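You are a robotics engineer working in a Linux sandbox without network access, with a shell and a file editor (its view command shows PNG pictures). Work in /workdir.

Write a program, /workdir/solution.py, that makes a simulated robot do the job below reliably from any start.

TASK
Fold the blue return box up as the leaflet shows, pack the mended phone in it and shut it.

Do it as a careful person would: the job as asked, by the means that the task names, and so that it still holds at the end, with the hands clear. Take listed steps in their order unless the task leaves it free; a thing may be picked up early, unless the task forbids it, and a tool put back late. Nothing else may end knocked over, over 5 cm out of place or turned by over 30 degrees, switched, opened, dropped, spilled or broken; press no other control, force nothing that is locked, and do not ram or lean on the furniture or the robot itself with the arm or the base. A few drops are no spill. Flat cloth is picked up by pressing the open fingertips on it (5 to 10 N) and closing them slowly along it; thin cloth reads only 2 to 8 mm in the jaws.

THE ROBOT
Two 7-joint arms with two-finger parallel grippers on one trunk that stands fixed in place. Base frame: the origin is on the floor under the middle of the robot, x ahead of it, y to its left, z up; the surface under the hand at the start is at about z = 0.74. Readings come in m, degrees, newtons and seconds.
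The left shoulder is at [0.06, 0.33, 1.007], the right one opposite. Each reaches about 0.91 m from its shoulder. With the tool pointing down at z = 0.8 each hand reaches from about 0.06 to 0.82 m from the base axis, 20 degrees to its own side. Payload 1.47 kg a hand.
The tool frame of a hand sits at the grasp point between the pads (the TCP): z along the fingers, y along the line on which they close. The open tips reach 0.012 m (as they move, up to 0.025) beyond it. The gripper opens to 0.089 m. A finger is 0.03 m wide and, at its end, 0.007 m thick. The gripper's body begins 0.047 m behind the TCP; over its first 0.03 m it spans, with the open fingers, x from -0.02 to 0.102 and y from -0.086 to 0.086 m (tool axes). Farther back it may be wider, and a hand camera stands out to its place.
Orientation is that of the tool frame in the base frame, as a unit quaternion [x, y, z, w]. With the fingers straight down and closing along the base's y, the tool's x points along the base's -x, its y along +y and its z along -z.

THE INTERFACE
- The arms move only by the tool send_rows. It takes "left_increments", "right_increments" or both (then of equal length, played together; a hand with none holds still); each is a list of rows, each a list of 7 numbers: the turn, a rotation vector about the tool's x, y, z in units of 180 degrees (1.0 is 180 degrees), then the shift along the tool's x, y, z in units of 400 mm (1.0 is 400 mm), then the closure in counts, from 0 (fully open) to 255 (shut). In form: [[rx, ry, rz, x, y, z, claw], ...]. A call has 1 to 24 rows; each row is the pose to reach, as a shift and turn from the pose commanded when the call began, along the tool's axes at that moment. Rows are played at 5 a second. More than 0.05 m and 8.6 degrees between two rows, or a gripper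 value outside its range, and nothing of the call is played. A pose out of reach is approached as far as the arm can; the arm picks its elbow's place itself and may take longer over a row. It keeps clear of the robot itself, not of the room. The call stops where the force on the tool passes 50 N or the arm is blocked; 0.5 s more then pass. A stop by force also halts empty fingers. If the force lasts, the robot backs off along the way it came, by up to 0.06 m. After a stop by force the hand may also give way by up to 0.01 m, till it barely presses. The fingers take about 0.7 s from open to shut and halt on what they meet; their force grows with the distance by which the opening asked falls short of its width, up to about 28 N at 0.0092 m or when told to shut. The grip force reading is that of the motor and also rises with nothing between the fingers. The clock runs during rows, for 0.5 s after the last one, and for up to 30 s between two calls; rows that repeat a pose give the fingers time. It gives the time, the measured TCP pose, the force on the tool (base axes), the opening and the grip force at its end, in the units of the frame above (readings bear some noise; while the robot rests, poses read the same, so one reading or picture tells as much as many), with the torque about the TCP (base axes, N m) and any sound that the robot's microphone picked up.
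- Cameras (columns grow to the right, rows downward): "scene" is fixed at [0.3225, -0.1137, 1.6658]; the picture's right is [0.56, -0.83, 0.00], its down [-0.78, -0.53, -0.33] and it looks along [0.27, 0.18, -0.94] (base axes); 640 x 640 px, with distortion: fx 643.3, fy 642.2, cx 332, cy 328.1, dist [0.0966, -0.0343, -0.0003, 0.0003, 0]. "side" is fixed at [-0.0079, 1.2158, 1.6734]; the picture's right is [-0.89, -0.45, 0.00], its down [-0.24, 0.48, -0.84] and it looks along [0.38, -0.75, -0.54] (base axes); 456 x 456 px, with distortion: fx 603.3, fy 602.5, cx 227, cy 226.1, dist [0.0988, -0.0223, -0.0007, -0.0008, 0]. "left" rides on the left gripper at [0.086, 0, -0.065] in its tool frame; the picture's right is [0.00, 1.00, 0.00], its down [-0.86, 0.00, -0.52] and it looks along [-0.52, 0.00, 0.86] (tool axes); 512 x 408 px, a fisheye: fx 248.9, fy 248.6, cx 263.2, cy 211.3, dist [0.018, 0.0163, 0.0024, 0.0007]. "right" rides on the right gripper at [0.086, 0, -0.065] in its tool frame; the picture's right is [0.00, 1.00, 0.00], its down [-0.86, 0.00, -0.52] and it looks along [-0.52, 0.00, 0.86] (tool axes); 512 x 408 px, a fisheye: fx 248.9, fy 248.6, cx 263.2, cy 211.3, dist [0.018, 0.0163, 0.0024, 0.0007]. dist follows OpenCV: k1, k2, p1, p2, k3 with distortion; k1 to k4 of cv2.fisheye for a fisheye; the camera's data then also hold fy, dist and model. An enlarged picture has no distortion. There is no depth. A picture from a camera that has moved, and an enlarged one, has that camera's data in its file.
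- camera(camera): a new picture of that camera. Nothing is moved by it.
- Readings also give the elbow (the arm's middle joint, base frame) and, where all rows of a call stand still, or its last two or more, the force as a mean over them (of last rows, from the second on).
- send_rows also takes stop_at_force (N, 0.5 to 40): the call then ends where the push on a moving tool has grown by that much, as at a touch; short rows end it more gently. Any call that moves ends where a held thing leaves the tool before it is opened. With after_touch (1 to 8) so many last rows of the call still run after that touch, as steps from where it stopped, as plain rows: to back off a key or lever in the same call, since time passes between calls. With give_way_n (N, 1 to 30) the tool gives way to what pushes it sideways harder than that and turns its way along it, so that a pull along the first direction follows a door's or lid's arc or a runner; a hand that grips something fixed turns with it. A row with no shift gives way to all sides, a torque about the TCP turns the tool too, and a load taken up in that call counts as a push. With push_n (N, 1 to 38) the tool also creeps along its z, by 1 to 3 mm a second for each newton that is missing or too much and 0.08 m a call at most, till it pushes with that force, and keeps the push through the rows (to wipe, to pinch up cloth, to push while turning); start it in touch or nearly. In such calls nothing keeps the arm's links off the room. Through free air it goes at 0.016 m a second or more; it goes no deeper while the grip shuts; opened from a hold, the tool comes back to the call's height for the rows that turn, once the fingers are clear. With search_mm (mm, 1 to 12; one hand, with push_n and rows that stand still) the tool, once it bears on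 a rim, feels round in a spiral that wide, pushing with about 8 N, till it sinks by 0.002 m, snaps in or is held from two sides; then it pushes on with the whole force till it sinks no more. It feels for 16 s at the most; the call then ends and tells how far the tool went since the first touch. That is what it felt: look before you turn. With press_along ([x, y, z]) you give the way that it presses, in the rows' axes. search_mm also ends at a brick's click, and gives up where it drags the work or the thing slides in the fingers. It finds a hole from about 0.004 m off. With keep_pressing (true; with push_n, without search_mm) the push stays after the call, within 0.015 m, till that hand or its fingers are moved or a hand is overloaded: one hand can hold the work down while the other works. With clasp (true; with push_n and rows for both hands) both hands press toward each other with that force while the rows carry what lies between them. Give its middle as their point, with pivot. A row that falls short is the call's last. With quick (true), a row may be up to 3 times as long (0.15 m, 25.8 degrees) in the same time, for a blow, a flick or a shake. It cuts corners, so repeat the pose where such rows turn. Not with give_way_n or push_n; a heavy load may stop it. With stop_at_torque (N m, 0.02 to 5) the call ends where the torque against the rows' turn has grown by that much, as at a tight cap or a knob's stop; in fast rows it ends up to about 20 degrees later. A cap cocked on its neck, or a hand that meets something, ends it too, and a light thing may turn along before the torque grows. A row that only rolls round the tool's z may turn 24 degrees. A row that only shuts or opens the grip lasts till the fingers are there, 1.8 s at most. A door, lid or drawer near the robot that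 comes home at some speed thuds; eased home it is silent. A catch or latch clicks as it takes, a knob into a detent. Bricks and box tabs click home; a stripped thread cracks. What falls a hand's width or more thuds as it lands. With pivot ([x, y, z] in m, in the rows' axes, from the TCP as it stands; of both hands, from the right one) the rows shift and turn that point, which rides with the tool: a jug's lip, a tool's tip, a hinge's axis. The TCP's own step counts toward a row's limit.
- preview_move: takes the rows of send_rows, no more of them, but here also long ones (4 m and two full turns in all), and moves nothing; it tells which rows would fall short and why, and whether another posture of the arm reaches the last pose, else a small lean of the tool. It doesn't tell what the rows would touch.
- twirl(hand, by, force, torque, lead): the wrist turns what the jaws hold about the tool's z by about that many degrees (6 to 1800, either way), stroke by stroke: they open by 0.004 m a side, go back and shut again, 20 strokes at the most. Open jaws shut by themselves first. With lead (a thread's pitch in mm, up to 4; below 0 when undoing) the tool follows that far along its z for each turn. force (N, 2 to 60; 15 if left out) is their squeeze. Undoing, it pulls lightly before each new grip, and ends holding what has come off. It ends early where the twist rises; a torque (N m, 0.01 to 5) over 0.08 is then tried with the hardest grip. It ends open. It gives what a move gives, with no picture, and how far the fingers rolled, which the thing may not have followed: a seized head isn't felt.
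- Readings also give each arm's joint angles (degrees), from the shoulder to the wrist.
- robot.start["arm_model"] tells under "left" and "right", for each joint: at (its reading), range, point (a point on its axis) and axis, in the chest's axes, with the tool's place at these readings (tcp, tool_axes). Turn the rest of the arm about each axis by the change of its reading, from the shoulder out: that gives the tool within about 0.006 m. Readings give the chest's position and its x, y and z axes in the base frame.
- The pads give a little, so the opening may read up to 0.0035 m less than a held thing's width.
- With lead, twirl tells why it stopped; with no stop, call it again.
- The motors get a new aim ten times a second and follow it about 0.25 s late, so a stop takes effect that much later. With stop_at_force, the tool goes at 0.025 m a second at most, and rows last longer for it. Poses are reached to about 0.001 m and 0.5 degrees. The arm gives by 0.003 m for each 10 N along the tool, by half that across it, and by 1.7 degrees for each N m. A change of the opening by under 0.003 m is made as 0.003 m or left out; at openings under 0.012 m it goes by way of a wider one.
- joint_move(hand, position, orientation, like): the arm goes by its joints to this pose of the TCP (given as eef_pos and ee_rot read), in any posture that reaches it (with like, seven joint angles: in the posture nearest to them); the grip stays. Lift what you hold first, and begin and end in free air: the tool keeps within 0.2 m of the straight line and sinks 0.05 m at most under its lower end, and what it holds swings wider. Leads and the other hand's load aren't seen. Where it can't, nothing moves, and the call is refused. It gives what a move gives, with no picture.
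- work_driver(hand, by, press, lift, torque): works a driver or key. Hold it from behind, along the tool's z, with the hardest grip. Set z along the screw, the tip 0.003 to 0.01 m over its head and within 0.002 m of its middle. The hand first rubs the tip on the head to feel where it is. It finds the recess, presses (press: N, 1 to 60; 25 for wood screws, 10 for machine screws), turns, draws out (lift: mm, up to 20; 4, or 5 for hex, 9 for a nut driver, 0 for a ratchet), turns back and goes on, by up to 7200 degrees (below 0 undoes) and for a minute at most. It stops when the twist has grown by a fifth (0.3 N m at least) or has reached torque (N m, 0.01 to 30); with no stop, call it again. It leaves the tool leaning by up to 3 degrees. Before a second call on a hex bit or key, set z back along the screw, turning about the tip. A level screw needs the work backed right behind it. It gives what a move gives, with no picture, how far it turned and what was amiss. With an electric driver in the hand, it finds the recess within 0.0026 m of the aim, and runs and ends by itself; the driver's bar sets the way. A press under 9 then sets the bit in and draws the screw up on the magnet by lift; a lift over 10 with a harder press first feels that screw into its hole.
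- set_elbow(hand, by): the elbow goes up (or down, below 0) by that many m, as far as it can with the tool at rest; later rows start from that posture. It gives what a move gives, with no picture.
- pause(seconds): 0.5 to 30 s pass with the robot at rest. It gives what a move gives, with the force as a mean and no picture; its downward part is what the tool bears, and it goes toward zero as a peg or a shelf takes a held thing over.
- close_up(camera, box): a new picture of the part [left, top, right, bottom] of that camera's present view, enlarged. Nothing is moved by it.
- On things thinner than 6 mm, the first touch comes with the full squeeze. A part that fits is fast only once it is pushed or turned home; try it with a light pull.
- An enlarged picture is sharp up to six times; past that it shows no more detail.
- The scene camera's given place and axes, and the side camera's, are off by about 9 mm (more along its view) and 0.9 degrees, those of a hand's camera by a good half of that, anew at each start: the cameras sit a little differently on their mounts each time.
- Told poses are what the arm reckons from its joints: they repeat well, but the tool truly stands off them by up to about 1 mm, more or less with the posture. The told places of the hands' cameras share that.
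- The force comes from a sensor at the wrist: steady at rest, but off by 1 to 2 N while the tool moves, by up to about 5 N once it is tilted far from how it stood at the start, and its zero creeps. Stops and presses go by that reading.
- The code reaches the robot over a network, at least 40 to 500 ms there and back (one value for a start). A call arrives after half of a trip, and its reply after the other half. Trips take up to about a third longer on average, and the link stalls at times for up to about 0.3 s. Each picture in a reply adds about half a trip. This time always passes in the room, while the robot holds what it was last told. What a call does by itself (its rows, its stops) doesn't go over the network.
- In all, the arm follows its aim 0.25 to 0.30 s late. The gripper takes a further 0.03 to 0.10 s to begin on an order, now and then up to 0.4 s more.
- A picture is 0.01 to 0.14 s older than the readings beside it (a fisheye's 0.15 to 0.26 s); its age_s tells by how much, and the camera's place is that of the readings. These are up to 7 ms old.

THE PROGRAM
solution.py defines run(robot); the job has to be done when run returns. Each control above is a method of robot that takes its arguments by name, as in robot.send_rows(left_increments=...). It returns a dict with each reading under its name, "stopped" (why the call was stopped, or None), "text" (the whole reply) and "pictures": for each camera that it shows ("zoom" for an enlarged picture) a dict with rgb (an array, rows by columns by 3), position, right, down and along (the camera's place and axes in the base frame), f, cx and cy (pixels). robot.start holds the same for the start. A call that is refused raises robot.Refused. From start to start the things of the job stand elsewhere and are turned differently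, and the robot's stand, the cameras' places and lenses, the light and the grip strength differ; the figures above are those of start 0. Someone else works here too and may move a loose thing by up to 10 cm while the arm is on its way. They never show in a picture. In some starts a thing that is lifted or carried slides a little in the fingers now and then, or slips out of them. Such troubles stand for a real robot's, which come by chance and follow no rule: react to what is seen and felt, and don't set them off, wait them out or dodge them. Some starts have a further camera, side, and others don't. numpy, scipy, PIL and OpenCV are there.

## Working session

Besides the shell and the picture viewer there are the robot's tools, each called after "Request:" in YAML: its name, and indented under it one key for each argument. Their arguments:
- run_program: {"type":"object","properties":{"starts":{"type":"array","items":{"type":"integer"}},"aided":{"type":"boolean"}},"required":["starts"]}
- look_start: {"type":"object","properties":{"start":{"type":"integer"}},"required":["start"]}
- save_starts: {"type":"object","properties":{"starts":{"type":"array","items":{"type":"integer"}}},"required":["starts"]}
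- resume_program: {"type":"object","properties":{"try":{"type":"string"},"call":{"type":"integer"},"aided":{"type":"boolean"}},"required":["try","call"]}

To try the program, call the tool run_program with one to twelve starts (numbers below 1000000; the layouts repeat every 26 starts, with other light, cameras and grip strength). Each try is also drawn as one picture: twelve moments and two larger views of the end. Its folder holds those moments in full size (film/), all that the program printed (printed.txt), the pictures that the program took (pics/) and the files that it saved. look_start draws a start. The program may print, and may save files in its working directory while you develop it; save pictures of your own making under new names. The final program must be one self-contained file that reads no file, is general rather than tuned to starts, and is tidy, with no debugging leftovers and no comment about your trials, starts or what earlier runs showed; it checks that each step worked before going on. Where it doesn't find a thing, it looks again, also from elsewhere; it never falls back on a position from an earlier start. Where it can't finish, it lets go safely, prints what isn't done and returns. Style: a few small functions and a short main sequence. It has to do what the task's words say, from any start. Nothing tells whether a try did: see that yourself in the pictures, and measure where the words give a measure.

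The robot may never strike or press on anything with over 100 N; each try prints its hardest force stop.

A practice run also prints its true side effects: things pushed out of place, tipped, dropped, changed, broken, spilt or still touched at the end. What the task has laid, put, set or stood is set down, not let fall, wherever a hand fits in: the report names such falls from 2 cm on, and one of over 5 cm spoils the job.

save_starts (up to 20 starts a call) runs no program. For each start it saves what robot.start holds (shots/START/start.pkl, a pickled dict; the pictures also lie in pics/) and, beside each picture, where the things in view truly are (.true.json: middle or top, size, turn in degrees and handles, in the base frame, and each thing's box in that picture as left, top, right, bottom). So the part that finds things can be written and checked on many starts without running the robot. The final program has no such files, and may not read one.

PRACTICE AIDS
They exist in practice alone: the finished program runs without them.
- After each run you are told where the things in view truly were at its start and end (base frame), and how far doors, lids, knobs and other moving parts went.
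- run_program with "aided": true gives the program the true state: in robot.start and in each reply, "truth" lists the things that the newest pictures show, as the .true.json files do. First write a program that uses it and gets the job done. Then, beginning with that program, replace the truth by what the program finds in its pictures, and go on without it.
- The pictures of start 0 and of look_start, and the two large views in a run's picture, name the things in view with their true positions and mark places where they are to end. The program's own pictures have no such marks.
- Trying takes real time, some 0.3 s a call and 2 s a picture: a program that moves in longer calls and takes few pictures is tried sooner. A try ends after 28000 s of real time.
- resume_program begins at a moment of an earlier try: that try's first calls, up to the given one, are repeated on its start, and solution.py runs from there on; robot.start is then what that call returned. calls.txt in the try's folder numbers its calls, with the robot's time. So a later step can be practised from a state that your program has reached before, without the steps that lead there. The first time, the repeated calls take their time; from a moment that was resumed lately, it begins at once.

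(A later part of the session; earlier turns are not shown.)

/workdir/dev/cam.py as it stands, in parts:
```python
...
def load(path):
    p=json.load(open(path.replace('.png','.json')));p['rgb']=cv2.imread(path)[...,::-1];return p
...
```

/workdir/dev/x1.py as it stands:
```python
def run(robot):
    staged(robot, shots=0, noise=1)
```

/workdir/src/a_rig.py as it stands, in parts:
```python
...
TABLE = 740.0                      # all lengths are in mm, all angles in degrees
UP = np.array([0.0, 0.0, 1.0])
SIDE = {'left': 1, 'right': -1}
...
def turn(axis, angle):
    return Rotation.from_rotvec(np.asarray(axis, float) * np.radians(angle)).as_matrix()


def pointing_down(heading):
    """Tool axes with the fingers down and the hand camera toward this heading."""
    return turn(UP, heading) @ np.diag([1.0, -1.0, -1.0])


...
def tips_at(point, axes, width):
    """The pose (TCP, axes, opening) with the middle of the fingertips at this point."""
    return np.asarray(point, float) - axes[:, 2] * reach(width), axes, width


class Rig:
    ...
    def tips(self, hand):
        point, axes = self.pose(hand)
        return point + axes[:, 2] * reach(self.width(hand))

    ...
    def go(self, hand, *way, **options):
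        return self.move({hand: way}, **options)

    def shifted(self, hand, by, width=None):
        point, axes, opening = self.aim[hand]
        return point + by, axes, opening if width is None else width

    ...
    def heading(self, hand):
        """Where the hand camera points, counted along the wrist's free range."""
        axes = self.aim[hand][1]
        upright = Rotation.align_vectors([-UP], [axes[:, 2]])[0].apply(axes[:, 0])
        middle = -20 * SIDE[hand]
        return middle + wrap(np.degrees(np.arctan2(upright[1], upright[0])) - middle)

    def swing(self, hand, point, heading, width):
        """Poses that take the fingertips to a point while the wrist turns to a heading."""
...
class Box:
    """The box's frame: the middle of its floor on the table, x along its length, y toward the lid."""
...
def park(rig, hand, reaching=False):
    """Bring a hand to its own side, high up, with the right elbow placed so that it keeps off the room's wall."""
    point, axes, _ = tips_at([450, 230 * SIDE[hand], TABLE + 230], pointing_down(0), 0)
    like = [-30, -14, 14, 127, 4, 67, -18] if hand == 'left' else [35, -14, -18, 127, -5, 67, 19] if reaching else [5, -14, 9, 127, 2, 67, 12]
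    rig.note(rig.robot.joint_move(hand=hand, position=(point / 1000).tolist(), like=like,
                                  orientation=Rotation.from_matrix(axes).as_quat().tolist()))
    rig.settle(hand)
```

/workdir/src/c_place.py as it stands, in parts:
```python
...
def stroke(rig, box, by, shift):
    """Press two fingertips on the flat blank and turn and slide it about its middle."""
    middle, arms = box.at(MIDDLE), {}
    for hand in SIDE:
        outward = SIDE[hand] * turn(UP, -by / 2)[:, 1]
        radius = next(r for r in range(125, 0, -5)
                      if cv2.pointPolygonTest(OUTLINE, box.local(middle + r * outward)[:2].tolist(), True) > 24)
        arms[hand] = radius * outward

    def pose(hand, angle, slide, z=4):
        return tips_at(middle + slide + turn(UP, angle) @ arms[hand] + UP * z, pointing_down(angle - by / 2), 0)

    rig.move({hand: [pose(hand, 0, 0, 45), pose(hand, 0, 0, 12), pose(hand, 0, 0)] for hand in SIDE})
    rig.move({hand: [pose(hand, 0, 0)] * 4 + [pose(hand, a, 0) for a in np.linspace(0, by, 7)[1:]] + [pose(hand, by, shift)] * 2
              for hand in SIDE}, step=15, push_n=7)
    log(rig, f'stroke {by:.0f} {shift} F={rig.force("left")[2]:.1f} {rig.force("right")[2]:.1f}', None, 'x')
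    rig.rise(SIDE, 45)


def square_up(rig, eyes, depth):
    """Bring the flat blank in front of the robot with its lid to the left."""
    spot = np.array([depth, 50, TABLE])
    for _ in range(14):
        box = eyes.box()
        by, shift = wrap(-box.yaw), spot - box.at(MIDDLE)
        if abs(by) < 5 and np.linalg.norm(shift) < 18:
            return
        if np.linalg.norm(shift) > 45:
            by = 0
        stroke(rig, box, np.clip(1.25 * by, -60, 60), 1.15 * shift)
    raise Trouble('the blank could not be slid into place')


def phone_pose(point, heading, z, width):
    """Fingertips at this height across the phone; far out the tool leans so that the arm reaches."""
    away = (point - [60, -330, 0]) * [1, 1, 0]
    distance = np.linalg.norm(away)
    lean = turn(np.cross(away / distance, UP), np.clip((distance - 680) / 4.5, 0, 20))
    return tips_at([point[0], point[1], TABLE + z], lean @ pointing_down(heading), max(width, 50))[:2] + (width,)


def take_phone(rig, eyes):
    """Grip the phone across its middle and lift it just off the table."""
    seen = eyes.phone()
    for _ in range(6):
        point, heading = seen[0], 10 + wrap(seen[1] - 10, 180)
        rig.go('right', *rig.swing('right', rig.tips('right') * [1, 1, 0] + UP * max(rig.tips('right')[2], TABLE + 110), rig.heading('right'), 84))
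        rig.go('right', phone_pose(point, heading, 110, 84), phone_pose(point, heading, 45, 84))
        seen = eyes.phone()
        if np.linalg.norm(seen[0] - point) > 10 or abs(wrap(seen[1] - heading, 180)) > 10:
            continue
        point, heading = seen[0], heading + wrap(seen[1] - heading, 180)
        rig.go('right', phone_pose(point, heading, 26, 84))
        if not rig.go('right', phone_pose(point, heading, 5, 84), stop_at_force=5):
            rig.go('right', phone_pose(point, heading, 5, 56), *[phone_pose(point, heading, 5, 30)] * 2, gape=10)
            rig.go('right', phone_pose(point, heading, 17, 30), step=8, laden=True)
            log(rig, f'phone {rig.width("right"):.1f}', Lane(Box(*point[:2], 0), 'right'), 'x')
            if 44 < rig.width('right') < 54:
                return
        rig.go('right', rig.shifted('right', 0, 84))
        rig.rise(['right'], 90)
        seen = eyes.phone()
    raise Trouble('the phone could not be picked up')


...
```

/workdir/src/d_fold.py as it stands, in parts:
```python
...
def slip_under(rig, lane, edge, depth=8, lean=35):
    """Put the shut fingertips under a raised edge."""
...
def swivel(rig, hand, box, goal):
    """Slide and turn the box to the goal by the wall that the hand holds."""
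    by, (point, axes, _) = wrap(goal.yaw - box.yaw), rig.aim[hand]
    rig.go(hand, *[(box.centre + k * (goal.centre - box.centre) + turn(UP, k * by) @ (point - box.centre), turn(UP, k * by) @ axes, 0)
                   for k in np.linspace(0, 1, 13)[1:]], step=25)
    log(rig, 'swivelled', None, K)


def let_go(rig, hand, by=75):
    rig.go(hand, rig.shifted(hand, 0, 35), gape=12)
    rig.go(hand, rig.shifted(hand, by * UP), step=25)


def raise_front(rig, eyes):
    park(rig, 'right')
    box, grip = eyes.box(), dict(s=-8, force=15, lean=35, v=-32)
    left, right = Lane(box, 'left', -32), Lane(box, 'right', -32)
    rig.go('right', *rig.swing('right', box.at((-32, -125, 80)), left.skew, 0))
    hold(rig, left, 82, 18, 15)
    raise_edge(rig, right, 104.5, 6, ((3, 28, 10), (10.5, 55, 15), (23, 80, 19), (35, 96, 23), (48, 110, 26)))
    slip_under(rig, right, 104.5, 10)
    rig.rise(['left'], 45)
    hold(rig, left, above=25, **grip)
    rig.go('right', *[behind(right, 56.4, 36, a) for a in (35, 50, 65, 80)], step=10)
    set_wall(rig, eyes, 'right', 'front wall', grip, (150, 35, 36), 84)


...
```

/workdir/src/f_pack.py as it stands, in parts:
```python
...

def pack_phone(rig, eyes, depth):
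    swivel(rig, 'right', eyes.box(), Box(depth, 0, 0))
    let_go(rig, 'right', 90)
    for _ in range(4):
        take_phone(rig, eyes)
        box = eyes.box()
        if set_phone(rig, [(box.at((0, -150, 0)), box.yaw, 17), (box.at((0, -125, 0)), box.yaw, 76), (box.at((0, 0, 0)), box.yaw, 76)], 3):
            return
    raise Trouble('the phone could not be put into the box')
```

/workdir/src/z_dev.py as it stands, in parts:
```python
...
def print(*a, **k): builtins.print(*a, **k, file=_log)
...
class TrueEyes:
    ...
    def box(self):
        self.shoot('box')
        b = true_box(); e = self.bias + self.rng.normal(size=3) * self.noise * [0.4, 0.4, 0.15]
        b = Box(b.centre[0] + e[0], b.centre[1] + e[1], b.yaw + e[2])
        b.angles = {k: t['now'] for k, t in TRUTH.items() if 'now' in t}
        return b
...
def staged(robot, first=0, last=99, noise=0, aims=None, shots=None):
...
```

Request:
run_program:
  starts: [5,18,22]
  aided: true

```text
start 5: the program ran to its end; ended at 60 s after 33 calls; force stops 2, the hardest at 50 N; side effects: none; picture: runs/078_start5/film.png
truly, at the start (base frame, m): blue return box middle [0.392, -0.018, 0.741], turned -40.0 degrees; mended phone middle [0.392, -0.277, 0.748], turned -53.0 degrees; blue return box inside top [0.395, -0.015, 0.743], turned -40.0 degrees; blue return box lid middle [0.495, 0.103, 0.741], turned to -0.0 degrees (shut 90.0, open 0.0); blue return box back wall middle [0.444, 0.043, 0.741], turned to -0.0 degrees (shut 90.0, open 0.0); blue return box left lid wing middle [0.417, 0.172, 0.741], turned to 0.0 degrees (shut 90.0, open 0.0); blue return box left back ear middle [0.352, 0.119, 0.741], turned to 0.0 degrees (shut 90.0, open 0.0); blue return box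 tuck flap middle [0.544, 0.16, 0.741], turned to -0.0 degrees (shut 90.0, open 0.0); blue return box right lid wing middle [0.576, 0.037, 0.741], turned to 0.0 degrees (shut 90.0, open 0.0); blue return box right back ear middle [0.534, -0.036, 0.741], turned to 0.0 degrees (shut 90.0, open 0.0); blue return box left outer wall middle [0.299, 0.061, 0.741], turned to -0.0 degrees (shut 90.0, open 0.0); blue return box left wall top middle [0.278, 0.079, 0.741], turned to 0.0 degrees (shut 90.0, open 0.0); blue return box right outer wall middle [0.485, -0.098, 0.741], turned to 0.0 degrees (shut 90.0, open 0.0); blue return box left inner wall middle [0.257, 0.096, 0.741], turned to 0.0 degrees (shut 90.0, open 0.0); blue return box front wall middle [0.34, -0.08, 0.741], turned to 0.0 degrees (shut 90.0, open 0.0); blue return box right wall top middle [0.506, -0.116, 0.741], turned to 0.0 degrees (shut 90.0, open 0.0)
truly, at the end (base frame, m): blue return box middle [0.361, 0.003, 0.742], turned -4.0 degrees; mended phone middle [0.386, -0.295, 0.748], turned -90.0 degrees; blue return box inside top [0.361, 0.007, 0.743], turned -4.0 degrees; blue return box lid middle [0.373, 0.162, 0.742], turned to 0.0 degrees (shut 90.0, open 0.0); blue return box front wall middle [0.354, -0.077, 0.742], turned to 0.0 degrees (shut 90.0, open 0.0); blue return box tuck flap middle [0.379, 0.237, 0.742], turned to 0.3 degrees (shut 90.0, open 0.0); blue return box left lid wing middle [0.269, 0.172, 0.742], turned to 0.3 degrees (shut 90.0, open 0.0); blue return box back wall middle [0.367, 0.084, 0.742], turned to -0.0 degrees (shut 90.0, open 0.0); blue return box right front ear middle [0.473, -0.085, 0.742], turned to 0.2 degrees (shut 90.0, open 0.0); blue return box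 right outer wall middle [0.483, -0.006, 0.742], turned to 0.0 degrees (shut 90.0, open 0.0); blue return box right lid wing middle [0.477, 0.156, 0.742], turned to 0.4 degrees (shut 90.0, open 0.0); blue return box left back ear middle [0.248, 0.092, 0.742], turned to 0.3 degrees (shut 90.0, open 0.0); blue return box left front ear middle [0.235, -0.066, 0.742], turned to 0.6 degrees (shut 90.0, open 0.0); blue return box right wall top middle [0.51, -0.008, 0.742], turned to -0.0 degrees (shut 90.0, open 0.0); blue return box left outer wall middle [0.238, 0.013, 0.742], turned to 0.1 degrees (shut 90.0, open 0.0); blue return box right back ear middle [0.486, 0.073, 0.742], turned to 0.4 degrees (shut 90.0, open 0.0)
truly, parts that move: blue return box lid turns from 90 (shut) to 0 (open) degrees: -0 at the start, -0 to 0.1 on the way, 0 at the end; blue return box back wall turns from 90 (shut) to 0 (open) degrees: -0 at the start, -0.1 to -0 on the way, -0 at the end; blue return box left lid wing turns from 90 (shut) to 0 (open) degrees: 0 at the start, 0 to 0.3 on the way, 0.3 at the end; blue return box left back ear turns from 90 (shut) to 0 (open) degrees: 0 at the start, 0 to 0.3 on the way, 0.3 at the end; blue return box tuck flap turns from 90 (shut) to 0 (open) degrees: -0 at the start, -0 to 0.3 on the way, 0.3 at the end; blue return box right lid wing turns from 90 (shut) to 0 (open) degrees: 0 at the start, 0 to 0.4 on the way, 0.4 at the end; blue return box right back ear turns from 90 (shut) to 0 (open) degrees: 0 at the start, 0 to 0.4 on the way, 0.4 at the end; blue return box left outer wall turns from 90 (shut) to 0 (open) degrees: -0 at the start, -0 to 0.2 on the way, 0.1 at the end

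start 18: the program ran to its end; ended at 113 s after 51 calls; force stops 1, the hardest at 50 N; side effects: none; picture: runs/078_start18/film.png
truly, at the start (base frame, m): blue return box middle [0.489, -0.018, 0.741], turned 134.0 degrees; mended phone middle [0.581, -0.238, 0.748], turned 122.0 degrees; blue return box inside top [0.486, -0.021, 0.743], turned 134.0 degrees; blue return box tuck flap middle [0.319, -0.18, 0.741], turned to -0.0 degrees (shut 90.0, open 0.0); blue return box lid middle [0.373, -0.128, 0.741], turned to -0.0 degrees (shut 90.0, open 0.0); blue return box left lid wing middle [0.444, -0.205, 0.741], turned to 0.0 degrees (shut 90.0, open 0.0); blue return box right wall top middle [0.385, 0.09, 0.741], turned to 0.0 degrees (shut 90.0, open 0.0); blue return box right inner wall middle [0.367, 0.11, 0.741], turned to 0.0 degrees (shut 90.0, open 0.0); blue return box right outer wall middle [0.404, 0.07, 0.741], turned to 0.0 degrees (shut 90.0, open 0.0); blue return box right lid wing middle [0.3, -0.054, 0.741], turned to 0.0 degrees (shut 90.0, open 0.0); blue return box right back ear middle [0.349, 0.013, 0.741], turned to 0.0 degrees (shut 90.0, open 0.0); blue return box right front ear middle [0.464, 0.123, 0.741], turned to -0.0 degrees (shut 90.0, open 0.0); blue return box back wall middle [0.43, -0.074, 0.741], turned to -0.0 degrees (shut 90.0, open 0.0); blue return box left back ear middle [0.514, -0.159, 0.741], turned to 0.0 degrees (shut 90.0, open 0.0); blue return box front wall middle [0.547, 0.037, 0.741], turned to 0.0 degrees (shut 90.0, open 0.0); blue return box left outer wall middle [0.573, -0.107, 0.741], turned to -0.0 degrees (shut 90.0, open 0.0)
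truly, at the end (base frame, m): blue return box middle [0.406, 0.005, 0.742], turned 2.0 degrees; mended phone middle [0.422, -0.294, 0.748], turned 90.0 degrees; blue return box inside top [0.406, 0.009, 0.743], turned 2.0 degrees; blue return box lid middle [0.401, 0.165, 0.742], turned to 0.0 degrees (shut 90.0, open 0.0); blue return box front wall middle [0.409, -0.075, 0.741], turned to 0.0 degrees (shut 90.0, open 0.0); blue return box tuck flap middle [0.398, 0.24, 0.742], turned to 0.4 degrees (shut 90.0, open 0.0); blue return box back wall middle [0.404, 0.086, 0.742], turned to -0.0 degrees (shut 90.0, open 0.0); blue return box right lid wing middle [0.505, 0.17, 0.742], turned to 0.1 degrees (shut 90.0, open 0.0); blue return box left front ear middle [0.29, -0.078, 0.742], turned to 0.2 degrees (shut 90.0, open 0.0); blue return box left lid wing middle [0.297, 0.163, 0.742], turned to 0.2 degrees (shut 90.0, open 0.0); blue return box right front ear middle [0.529, -0.07, 0.742], turned to 0.5 degrees (shut 90.0, open 0.0); blue return box left outer wall middle [0.284, 0.001, 0.742], turned to -0.0 degrees (shut 90.0, open 0.0); blue return box right back ear middle [0.523, 0.089, 0.742], turned to 0.4 degrees (shut 90.0, open 0.0); blue return box right outer wall middle [0.529, 0.01, 0.742], turned to 0.0 degrees (shut 90.0, open 0.0); blue return box left wall top middle [0.257, 0.0, 0.742], turned to 0.6 degrees (shut 90.0, open 0.0); blue return box left back ear middle [0.284, 0.08, 0.742], turned to 0.3 degrees (shut 90.0, open 0.0)
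truly, parts that move: blue return box tuck flap turns from 90 (shut) to 0 (open) degrees: -0 at the start, -0 to 0.4 on the way, 0.4 at the end; blue return box lid turns from 90 (shut) to 0 (open) degrees: -0 at the start, -0 to -0 on the way, 0 at the end; blue return box left lid wing turns from 90 (shut) to 0 (open) degrees: 0 at the start, 0 to 0.3 on the way, 0.2 at the end; blue return box right wall top turns from 90 (shut) to 0 (open) degrees: 0 at the start, 0 to 0.7 on the way, 0.6 at the end; blue return box right inner wall turns from 90 (shut) to 0 (open) degrees: 0 at the start, 0 to 0.1 on the way, 0.1 at the end; blue return box right outer wall turns from 90 (shut) to 0 (open) degrees: 0 at the start, 0 to 0.2 on the way, 0 at the end; blue return box right lid wing turns from 90 (shut) to 0 (open) degrees: 0 at the start, 0 to 0.3 on the way, 0.1 at the end; blue return box right back ear turns from 90 (shut) to 0 (open) degrees: 0 at the start, 0 to 0.4 on the way, 0.4 at the end

start 22: the program ran to its end; ended at 70 s after 44 calls; force stops 0; side effects: none; picture: runs/078_start22/film.png
truly, at the start (base frame, m): blue return box middle [0.564, 0.123, 0.741], turned 18.0 degrees; mended phone middle [0.773, -0.12, 0.748], turned 179.0 degrees; blue return box inside top [0.563, 0.127, 0.743], turned 18.0 degrees; blue return box lid middle [0.515, 0.275, 0.741], turned to -0.0 degrees (shut 90.0, open 0.0); blue return box left lid wing middle [0.415, 0.244, 0.741], turned to 0.0 degrees (shut 90.0, open 0.0); blue return box back wall middle [0.539, 0.2, 0.741], turned to -0.0 degrees (shut 90.0, open 0.0); blue return box tuck flap middle [0.491, 0.346, 0.741], turned to -0.0 degrees (shut 90.0, open 0.0); blue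 return box left back ear middle [0.426, 0.161, 0.741], turned to 0.0 degrees (shut 90.0, open 0.0); blue return box right lid wing middle [0.613, 0.309, 0.741], turned to 0.0 degrees (shut 90.0, open 0.0); blue return box left outer wall middle [0.448, 0.085, 0.741], turned to -0.0 degrees (shut 90.0, open 0.0); blue return box left wall top middle [0.422, 0.077, 0.741], turned to -0.0 degrees (shut 90.0, open 0.0); blue return box right back ear middle [0.653, 0.236, 0.741], turned to 0.0 degrees (shut 90.0, open 0.0); blue return box left inner wall middle [0.397, 0.068, 0.741], turned to -0.0 degrees (shut 90.0, open 0.0); blue return box right outer wall middle [0.681, 0.162, 0.741], turned to -0.0 degrees (shut 90.0, open 0.0); blue return box front wall middle [0.59, 0.047, 0.741], turned to 0.0 degrees (shut 90.0, open 0.0); blue return box left front ear middle [0.476, 0.011, 0.741], turned to -0.0 degrees (shut 90.0, open 0.0)
truly, at the end (base frame, m): blue return box middle [0.564, 0.123, 0.741], turned 18.0 degrees; mended phone middle [0.773, -0.12, 0.748], turned 179.0 degrees; blue return box inside top [0.563, 0.127, 0.743], turned 18.0 degrees; leaflet middle [0.961, 0.029, 0.873], turned -96.0 degrees; blue return box right front ear middle [0.703, 0.086, 0.741], turned to -0.0 degrees (shut 90.0, open 0.0); blue return box left lid wing middle [0.415, 0.244, 0.741], turned to 0.0 degrees (shut 90.0, open 0.0); blue return box left back ear middle [0.426, 0.161, 0.741], turned to 0.0 degrees (shut 90.0, open 0.0); blue return box lid middle [0.515, 0.275, 0.741], turned to -0.0 degrees (shut 90.0, open 0.0); blue return box back wall middle [0.539, 0.2, 0.741], turned to -0.0 degrees (shut 90.0, open 0.0); blue return box front wall middle [0.59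, 0.047, 0.741], turned to 0.0 degrees (shut 90.0, open 0.0); blue return box tuck flap middle [0.491, 0.346, 0.741], turned to -0.0 degrees (shut 90.0, open 0.0); blue return box left outer wall middle [0.448, 0.085, 0.741], turned to -0.0 degrees (shut 90.0, open 0.0); blue return box left wall top middle [0.422, 0.077, 0.741], turned to -0.0 degrees (shut 90.0, open 0.0); blue return box left inner wall middle [0.397, 0.068, 0.741], turned to -0.0 degrees (shut 90.0, open 0.0); blue return box right lid wing middle [0.613, 0.309, 0.741], turned to 0.0 degrees (shut 90.0, open 0.0); blue return box right outer wall middle [0.681, 0.162, 0.741], turned to -0.0 degrees (shut 90.0, open 0.0)
truly, parts that move: blue return box lid turns from 90 (shut) to 0 (open) degrees: -0 at the start, -0 to -0 on the way, -0 at the end; blue return box left lid wing turns from 90 (shut) to 0 (open) degrees: 0 at the start, 0 to 0 on the way, 0 at the end; blue return box back wall turns from 90 (shut) to 0 (open) degrees: -0 at the start, -0 to -0 on the way, -0 at the end; blue return box tuck flap turns from 90 (shut) to 0 (open) degrees: -0 at the start, -0 to -0 on the way, -0 at the end; blue return box left back ear turns from 90 (shut) to 0 (open) degrees: 0 at the start, 0 to 0 on the way, 0 at the end; blue return box right lid wing turns from 90 (shut) to 0 (open) degrees: 0 at the start, 0 to 0 on the way, 0 at the end; blue return box left outer wall turns from 90 (shut) to 0 (open) degrees: -0 at the start, -0 to -0 on the way, -0 at the end; blue return box left wall top turns from 90 (shut) to 0 (open) degrees: -0 at the start, -0 to -0 on the way, -0 at the end
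TROUBLE 1 the phone could not be picked up
```

```bash
cd /workdir; for d in runs/078*; do echo $d; cut -c1-150 $d/log.txt; done
```

```text
runs/078_start18
== 0 done 8s 
20s phone 50.0 s=1.2 z=18.0 w=50 F=(-0.2,-0.2,-1.0) [489,-18,134,t0] 
  STOP stopped in row 6 (right hand): the held thing left the too
37s phone 50.0 s=-0.5 z=17.5 w=50 F=(-0.2,0.0,-1.1) [489,-18,134,t0] 
41s set down s=-0.4 z=5.0 w=50 F=(-0.2,-0.1,-0.8) [489,-18,134,t0] 
== 1 done 46s 
55s stroke 0 [-61.6 113.5   0. ] F=6.3 7.0 [451,70,135,t0] 
65s stroke -60 [-16.2  11.6   0. ] F=6.0 5.5 [453,47,88,t0] 
75s stroke -60 [-5.4  1.8  0. ] F=5.1 6.6 [446,27,55,t0] 
  STOP stopped in row 11 (left hand): the force on the tool passed its limit at 50 N (the readings are from after the stop); the commande [-1.0, 0.0, 
84s stroke -60 [-6.  -3.9  0. ] F=2.7 1.3 [441,19,42,t0] 
93s stroke -52 [-9.6 -3.2  0. ] F=6.1 5.2 [415,13,14,t0] 
102s stroke -17 [-0.1 -6.6  0. ] F=3.3 6.1 [409,7,6,t0] 
110s stroke -7 [ 0.1 -1.4  0. ] F=4.3 6.6 [407,6,2,t0] 
== 2 done 113s 
113s END [406,5,2,t0] 
runs/078_start22
== 0 done 8s 
TROUBLE the phone could not be picked up
70s END [564,123,18,t0] 
runs/078_start5
== 0 done 7s 
17s phone 50.2 s=-0.2 z=16.8 w=50 F=(0.0,0.2,-0.8) [392,-18,-40,t0] 
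20s set down s=-0.4 z=3.6 w=50 F=(-0.3,0.1,0.4) [392,-18,-40,t0] 
== 1 done 24s 
  STOP stopped in row 14 (right hand): the force on the tool passed its limit at 50 N (the readings are from after the stop); the command [-1.0, 1.3, 
30s stroke 0 [-62.1  38.4   0. ] F=2.8 8.9 [379,-6,-39,t0] 
37s stroke 0 [-47.8  25.1   0. ] F=6.3 7.3 [350,13,-37,t0] 
  STOP stopped in row 15 (right hand): the force on the tool passed its limit at 50 N (the readings are from after the stop); the command [-0.5, 0.2, 
44s stroke 46 [-11.    0.8   0. ] F=0.7 2.4 [350,4,-21,t0] 
51s stroke 26 [1.5 3.8 0. ] F=6.1 5.8 [357,4,-10,t0] 
58s stroke 12 [1.7 1.7 0. ] F=6.7 6.9 [361,3,-5,t0] 
== 2 done 60s 
60s END [361,3,-4,t0] 
```

```bash
cd /workdir; head -16 runs/078_start22/trace.txt | awk '{print $1, "R",$15,$16,$17,"el",$18,$19,$20,"J",$21,$22,$23,$24,$25,$26,$27}'; head -12 runs/078_start22/calls.txt | cut -c1-260
```

```text
0 R 438 -149 1048 el 74 -373 1301 J 66 -15 -36 116 -9 76 -147
4 R 438 -150 1048 el 74 -373 1301 J 66 -15 -36 116 -9 76 -147
8 R 450 -230 994 el 49 -358 1303 J 35 -14 -19 127 -5 67 18
9 R 450 -230 996 el 48 -358 1303 J 35 -15 -18 126 -5 68 19
13 R 769 -122 799 el 319 -246 1128 J 19 56 -4 65 4 46 -74
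14 R 770 -122 780 el 323 -245 1119 J 19 58 -4 65 4 44 -74
16 R 770 -122 765 el 326 -245 1111 J 18 59 -3 64 4 43 -74
17 R 770 -122 765 el 325 -245 1111 J 18 59 -3 64 4 43 -74
19 R 769 -122 856 el 310 -251 1149 J 18 52 -3 63 3 52 -74
20 R 770 -122 855 el 311 -251 1147 J 18 52 -3 62 3 52 -74
21 R 772 -122 860 el 341 -247 1058 J 17 70 -2 26 3 78 -73
23 R 774 -120 794 el 314 -250 1139 J 18 54 -2 72 2 35 -74
24 R 776 -119 776 el 320 -249 1128 J 18 56 -2 71 2 33 -74
25 R 776 -119 770 el 321 -249 1124 J 18 57 -2 71 2 33 -74
26 R 776 -119 770 el 321 -249 1124 J 18 57 -2 71 2 33 -74
28 R 777 -120 860 el 303 -255 1162 J 17 48 -2 70 2 42 -73
1 4.1 s joint_move
2 8.3 s joint_move
3 9.3 s send_rows
4 13.0 s send_rows
5 14.1 s send_rows
6 15.9 s send_rows
7 16.9 s send_rows
8 18.7 s send_rows
9 19.6 s send_rows
10 20.8 s send_rows
11 22.6 s send_rows
12 23.7 s send_rows
```

```bash
cd /workdir; sed -n 1,60p dev/ik.py
```

```text
import pickle,sys
exec(open('/workdir/src/a_rig.py').read())
np.set_printoptions(suppress=True,precision=1,linewidth=160)
def fk(m,q):
    R=np.eye(3); t=np.zeros(3); P=[];A=[]
    for a,p,d in zip(m['axis'],1000*np.array(m['point']),np.array(q)-m['at']):
        P.append(R@p+t); A.append(R@a); r=turn(a,d); t=t+R@(p-r@p); R=R@r
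    o=np.array([0,0,1007.]); return R@(1000*np.array(m['tcp']))+t+o,R@np.array(m['tool_axes']).T,np.array(P)+o,np.array(A)
def ik(m,q,p,R,n=20):
    q=np.array(q,float)
    for i in range(n):
        t,r,P,A=fk(m,q); J=np.vstack([np.cross(A,t-P).T/1000,A.T])
        e=np.r_[(p-t)/1000,Rotation.from_matrix(R@r.T).as_rotvec()]
        if np.abs(e).max()<1e-5: break
        q+=np.degrees(J.T@np.linalg.solve(J@J.T+1e-5*np.eye(6),e))
    return q
if __name__=='__main__':
    s=pickle.load(open('/workdir/shots/6/start.pkl','rb'))
    class Rb: start=s
    rig=Rig(Rb); m=s['arm_model']['right']; q=m['at']; print(fk(m,q)[2][3],s['right_elbow'],fk(m,q)[1],q)
    R=Lane(Box(486,11,-32),'right',-32)
    for tag,way in (('ready -32 130',[R.pose(121,92,9,30)]),('caught -25 128',[R.pose(104,1,9,30,1)]),('lifted -30 130',[R.pose(54,118,36,30,1)]),('away -33 130',[R.pose(100,125,35,30,1)]),('free -40 129',[R.pose(118,85,35)]),('push -38 124',[R.pose(92,18,35)]),('press -33 122',[R.pose(25,3,35)]),('off -24 129',[R.pose(150,139,0)])):
        for p,r,w in rig.steps('right',way,10,3): q=ik(m,q,p,r)
        rig.aim['right']=way[-1]; print(tag,fk(m,q)[2][3],q)
```

```bash
cd /workdir; python3 - <<'E'
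import json,glob,numpy as np
for n in range(26):
    T={}
    for f in glob.glob(f'shots/{n}/pics/*.true.json'):
        d=json.load(open(f))
        for t in (d if isinstance(d,list) else d.get('things',d)): T[t['name']]=t
    p=T['mended phone']; b=T['blue return box']
    c=np.array(p['centre'][:2])*1000; a=c-[60,-330]
    print(n,'phone',c.round(),'d',round(np.linalg.norm(a)),'axis-radial',round((p['yaw']+90-np.degrees(np.arctan2(a[1],a[0]))+90)%180-90),'box',(np.array(b['centre'][:2])*1000).round(),b['yaw'])
E
```

```text
0 phone [ 594. -205.] d 548 axis-radial -34 box [636.  31.] 55.0
1 phone [ 724. -212.] d 674 axis-radial 14 box [574.  24.] -54.0
2 phone [ 435. -172.] d 407 axis-radial 28 box [541. 148.] -156.0
3 phone [ 668. -271.] d 611 axis-radial -30 box [583.   0.] -69.0
4 phone [ 625. -248.] d 571 axis-radial -73 box [599.  82.] 142.0
5 phone [ 392. -277.] d 336 axis-radial 28 box [392. -18.] -40.0
6 phone [ 560. -242.] d 508 axis-radial -59 box [458. 104.] -96.0
7 phone [ 623. -199.] d 578 axis-radial 41 box [566. 154.] -55.0
8 phone [ 489. -203.] d 447 axis-radial -52 box [581.  78.] 7.0
9 phone [ 600. -204.] d 555 axis-radial 90 box [540.  83.] 2.0
10 phone [ 527. -160.] d 497 axis-radial 35 box [491. 125.] -66.0
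11 phone [ 445. -247.] d 394 axis-radial 88 box [450.   1.] -8.0
12 phone [ 466. -258.] d 412 axis-radial -65 box [511. -35.] -45.0
13 phone [ 633. -233.] d 581 axis-radial 31 box [531.  88.] -44.0
14 phone [ 635. -260.] d 579 axis-radial 23 box [588.  87.] -111.0
15 phone [ 673. -272.] d 616 axis-radial 24 box [684.  20.] 62.0
16 phone [ 599. -307.] d 539 axis-radial 13 box [511. -57.] -39.0
17 phone [ 434. -169.] d 407 axis-radial -64 box [548.  87.] -11.0
18 phone [ 581. -238.] d 529 axis-radial 22 box [489. -18.] 134.0
19 phone [ 414. -251.] d 363 axis-radial -41 box [439. -15.] -131.0
20 phone [ 661. -206.] d 614 axis-radial -87 box [543.  37.] -41.0
21 phone [ 637. -375.] d 579 axis-radial 2 box [535. -18.] -117.0
22 phone [ 773. -120.] d 743 axis-radial 73 box [564. 123.] 18.0
23 phone [ 696. -209.] d 647 axis-radial -56 box [554.  25.] -71.0
24 phone [ 418. -157.] d 398 axis-radial 41 box [528.  17.] -8.0
25 phone [ 674. -218.] d 624 axis-radial 22 box [570. -19.] -18.0
```

```bash
cd /workdir; cat dev/cam.py; python3 - <<'E'
import pickle,glob
for f in sorted(glob.glob('runs/075_start2/look*.pkl')):
    d=pickle.load(open(f,'rb')); print(f[-11:-4],round(d['time']),d['tag'],end=' | ')
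print(); print({k:v for k,v in d['pics']['left'].items() if k!='rgb'}); print({k:v for k,v in d['pics']['scene'].items() if k!='rgb'})
for k in ('blue return box','lid','left wall top','mended phone'): print(d['truth'][k])
E
```

```text
import numpy as np, cv2, json
def project(pic, P):
    P=np.asarray(P,float); d=P-np.asarray(pic['position'])
    X=d@np.asarray(pic['right']);Y=d@np.asarray(pic['down']);Z=d@np.asarray(pic['along'])
    f=pic['f'];fy=pic.get('fy',f);k=pic.get('dist')
    if pic.get('model')=='fisheye':
        r=np.hypot(X,Y);t=np.arctan2(r,Z);t2=t*t
        s=t*(1+t2*(k[0]+t2*(k[1]+t2*(k[2]+t2*k[3]))))/np.maximum(r,1e-9);x=X*s;y=Y*s
    else:
        x=X/Z;y=Y/Z
        if k is not None:
            r2=x*x+y*y;s=1+r2*(k[0]+r2*(k[1]+r2*k[4]))
            x,y=x*s+2*k[2]*x*y+k[3]*(r2+2*x*x),y*s+k[2]*(r2+2*y*y)+2*k[3]*x*y
    return np.stack([f*x+pic['cx'],fy*y+pic['cy']],-1)
def load(path):
    p=json.load(open(path.replace('.png','.json')));p['rgb']=cv2.imread(path)[...,::-1];return p
def ortho(pic,c,yaw,xr,yr,res,z=0.743):
    xs=np.arange(xr[0],xr[1],res);ys=np.arange(yr[1],yr[0],-res)
    X,Y=np.meshgrid(xs,ys);a=np.radians(yaw)
    P=np.stack([c[0]+X*np.cos(a)-Y*np.sin(a),c[1]+X*np.sin(a)+Y*np.cos(a),np.full_like(X,z)],-1)
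    uv=project(pic,P).astype(np.float32)
    return cv2.remap(np.ascontiguousarray(pic['rgb']),uv[...,0],uv[...,1],cv2.INTER_CUBIC)
look000 8 box dev_calib<<lambda> | look001 13 calib left <lambda><staged | look002 17 calib left <lambda><staged | look003 21 calib left <lambda><staged | look004 28 calib right <lambda><staged | look005 33 calib right <lambda><staged | look006 37 calib right <lambda><staged | look007 42 phone clear_phone<<lambda> | look008 43 phone take_phone<clear_phone | look009 48 phone take_phone<clear_phone | look010 67 phone clear_phone<<lambda> | look011 68 box square_up<<lambda> | look012 78 box square_up<<lambda> | look013 91 box square_up<<lambda> | look014 102 box square_up<<lambda> | look015 114 box square_up<<lambda> | look016 124 box square_up<<lambda> | look017 133 box square_up<<lambda> | look018 142 box square_up<<lambda> | look019 152 box square_up<<lambda> | look020 155 box raise_front<<lambda> | look021 190 box set_wall<raise_front | look022 220 box set_wall<raise_front | look023 222 box raise_back<<lambda> | look024 233 box raise_back<<lambda> | look025 242 box set_wall<raise_back | look026 275 box set_wall<raise_back | look027 278 box turn_box<<lambda> | look028 287 box fold_sides<<lambda> | look029 305 box fold_side<fold_sides | look030 339 box fold_side<fold_sides | look031 358 box fold_side<fold_sides | look032 387 box fold_sides<<lambda> | look033 399 box fold_side<fold_sides | look034 434 box fold_side<fold_sides | look035 452 box fold_side<fold_sides | look036 528 end run<<module> | 
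{'position': array([0.575 , 0.1608, 0.8936]), 'right': array([ 6.1e-03, -1.0e+00,  9.0e-04]), 'down': array([-0.8517, -0.0046,  0.524 ]), 'along': array([-0.5239, -0.004 , -0.8517]), 'f': 248.9, 'cx': 263.2, 'cy': 211.3, 'fy': 248.6, 'dist': array([0.018 , 0.0163, 0.0024, 0.0007]), 'model': 'fisheye', 'age_s': 0.223}
{'position': array([0.2327, 0.0487, 1.6921]), 'right': array([-0.2704, -0.9628,  0.    ]), 'down': array([-0.9047,  0.2541, -0.342 ]), 'along': array([ 0.3292, -0.0925, -0.9397]), 'f': 734.4, 'cx': 332.0, 'cy': 328.1, 'fy': 733.1, 'dist': array([ 0.0966, -0.0343, -0.0003,  0.0003,  0.    ]), 'model': 'radial', 'age_s': 0.044}
{'name': 'blue return box', 'centre': [0.502, 0.066, 0.742], 'size': [0.196, 0.113, 0.003], 'yaw': 90.0, 'tilt': 0, 'foot_top_z': [0.74, 0.743]}
{'name': 'blue return box lid', 'centre': [0.425, 0.065, 0.841], 'moves': 'turns', 'axis': [-0.01, 1.0, 0.0], 'pivot': [0.445, 0.066, 0.79], 'now': -21.0, 'shut_open': [90.0, 0.0]}
{'name': 'blue return box left wall top', 'centre': [0.502, -0.029, 0.789], 'moves': 'turns', 'axis': [-1.0, -0.01, 0.0], 'pivot': [0.502, -0.033, 0.79], 'now': 91.1, 'shut_open': [90.0, 0.0]}
{'name': 'mended phone', 'centre': [0.514, -0.275, 0.748], 'size': [0.05, 0.118, 0.017], 'yaw': 96.0, 'tilt': 0, 'foot_top_z': [0.74, 0.757]}
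```

```bash
cd /workdir; cat > dev/sheet.py <<'E'
import pickle,sys,cv2,numpy as np
def load(f):
    d=pickle.load(open(f,'rb'))
    for p in d['pics'].values(): p['rgb']=cv2.imdecode(p['rgb'],1)
    return d
if __name__=='__main__':
    rows=[]
    for f in sys.argv[1:]:
        d=load(f); ims=[cv2.resize(d['pics'][c]['rgb'],None,fx=408/d['pics'][c]['rgb'].shape[0],fy=408/d['pics'][c]['rgb'].shape[0],interpolation=cv2.INTER_AREA) for c in ('scene','left','right')]
        rows.append(np.hstack(ims))
    cv2.imwrite('/workdir/dev/v.png',np.vstack(rows)[...,::-1])
E
R=runs/075_start2; python3 dev/sheet.py $R/look002.pkl $R/look021.pkl $R/look028.pkl $R/look031.pkl
```

```text
(no output)
```

View /workdir/dev/v.png

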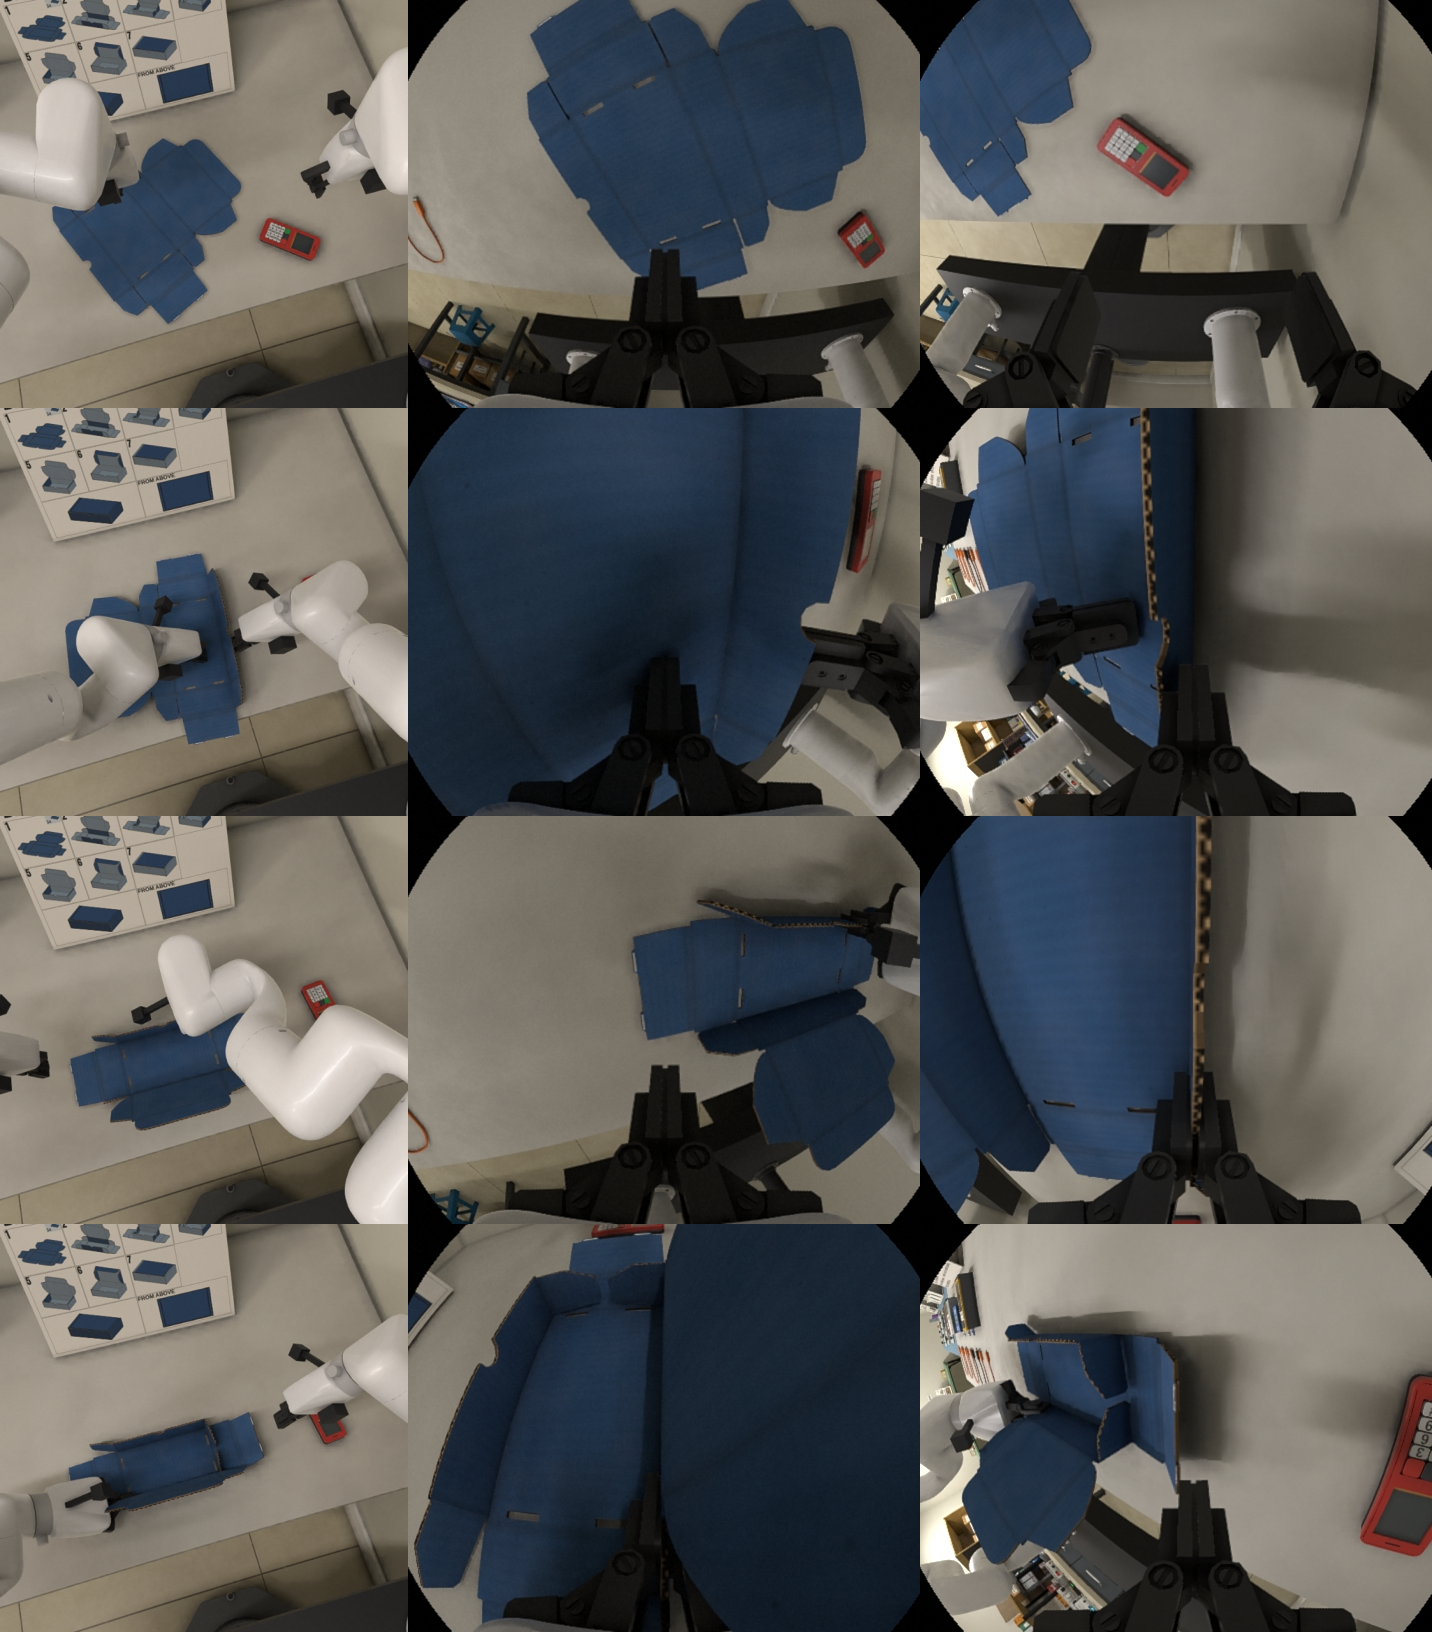

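```bash
cd /workdir; python3 - <<'E'
p='src/c_place.py'; s=open(p).read()
s=s.replace("for hand in SIDE}, step=15, push_n=7)","for hand in SIDE}, step=9, push_n=7)")
s=s.replace('''    lean = turn(np.cross(away / distance, UP), np.clip((distance - 680) / 4.5, 0, 20))
    return tips_at([point[0], point[1], TABLE + z], lean @ pointing_down(heading), max(width, 50))[:2] + (width,)
''','''    axes = turn(np.cross(away / distance, UP), np.clip((distance - 700) / 6, 0, 15)) @ pointing_down(heading)
    span = max(width, 50)
    return tips_at([point[0], point[1], TABLE + z + abs(axes[2, 1]) * span / 2], axes, span)[:2] + (width,)
''')
s=s.replace('''        rig.go('right', *rig.swing('right', rig.tips('right') * [1, 1, 0] + UP * max(rig.tips('right')[2], TABLE + 110), rig.heading('right'), 84))
        rig.go('right', phone_pose(point, heading, 110, 84), phone_pose(point, heading, 45, 84))
''','''        rig.go('right', rig.shifted('right', UP * max(TABLE + 110 - rig.tips('right')[2], 0)),
               phone_pose(point, heading, 110, 84), phone_pose(point, heading, 45, 84))
''')
open(p,'w').write(s)
p='src/d_fold.py'; s=open(p).read()
s=s.replace("    slip_under(rig, right, 104.5, 10)\n","    eyes.box()\n    slip_under(rig, right, 104.5, 10)\n")
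open(p,'w').write(s)
p='src/f_pack.py'; s=open(p).read()
s=s.replace("def pack_phone(rig, eyes, depth):\n    swivel(rig, 'right', eyes.box(), Box(depth, 0, 0))\n    let_go(rig, 'right', 90)\n","def pack_phone(rig, eyes, depth):\n    swivel(rig, 'right', eyes.box(), Box(depth, 0, 0))\n    let_go(rig, 'right', 90)\n    park(rig, 'right', True)\n    eyes.box()\n")
open(p,'w').write(s)
E
./mk.sh dev/x1.py; sed -i 's/^if __name__/Robot.skip = True\nif __name__/' dev/mock.py; cat > dev/x2.py <<'E'
def run(robot):
    for i in range(11): staged(robot, first=i, last=i, noise=1)
E
./mk.sh dev/x2.py; python3 dev/mock.py; ./mk.sh dev/x1.py
```

```text
TROUBLE 1 the phone could not be moved out of the way
TROUBLE 2 the blank could not be slid into place
TROUBLE 3 the front wall does not stay up
TROUBLE 4 the back wall does not stay up
TROUBLE 6 the side wall on the right did not click home
mock ok 356 calls 851 s
```

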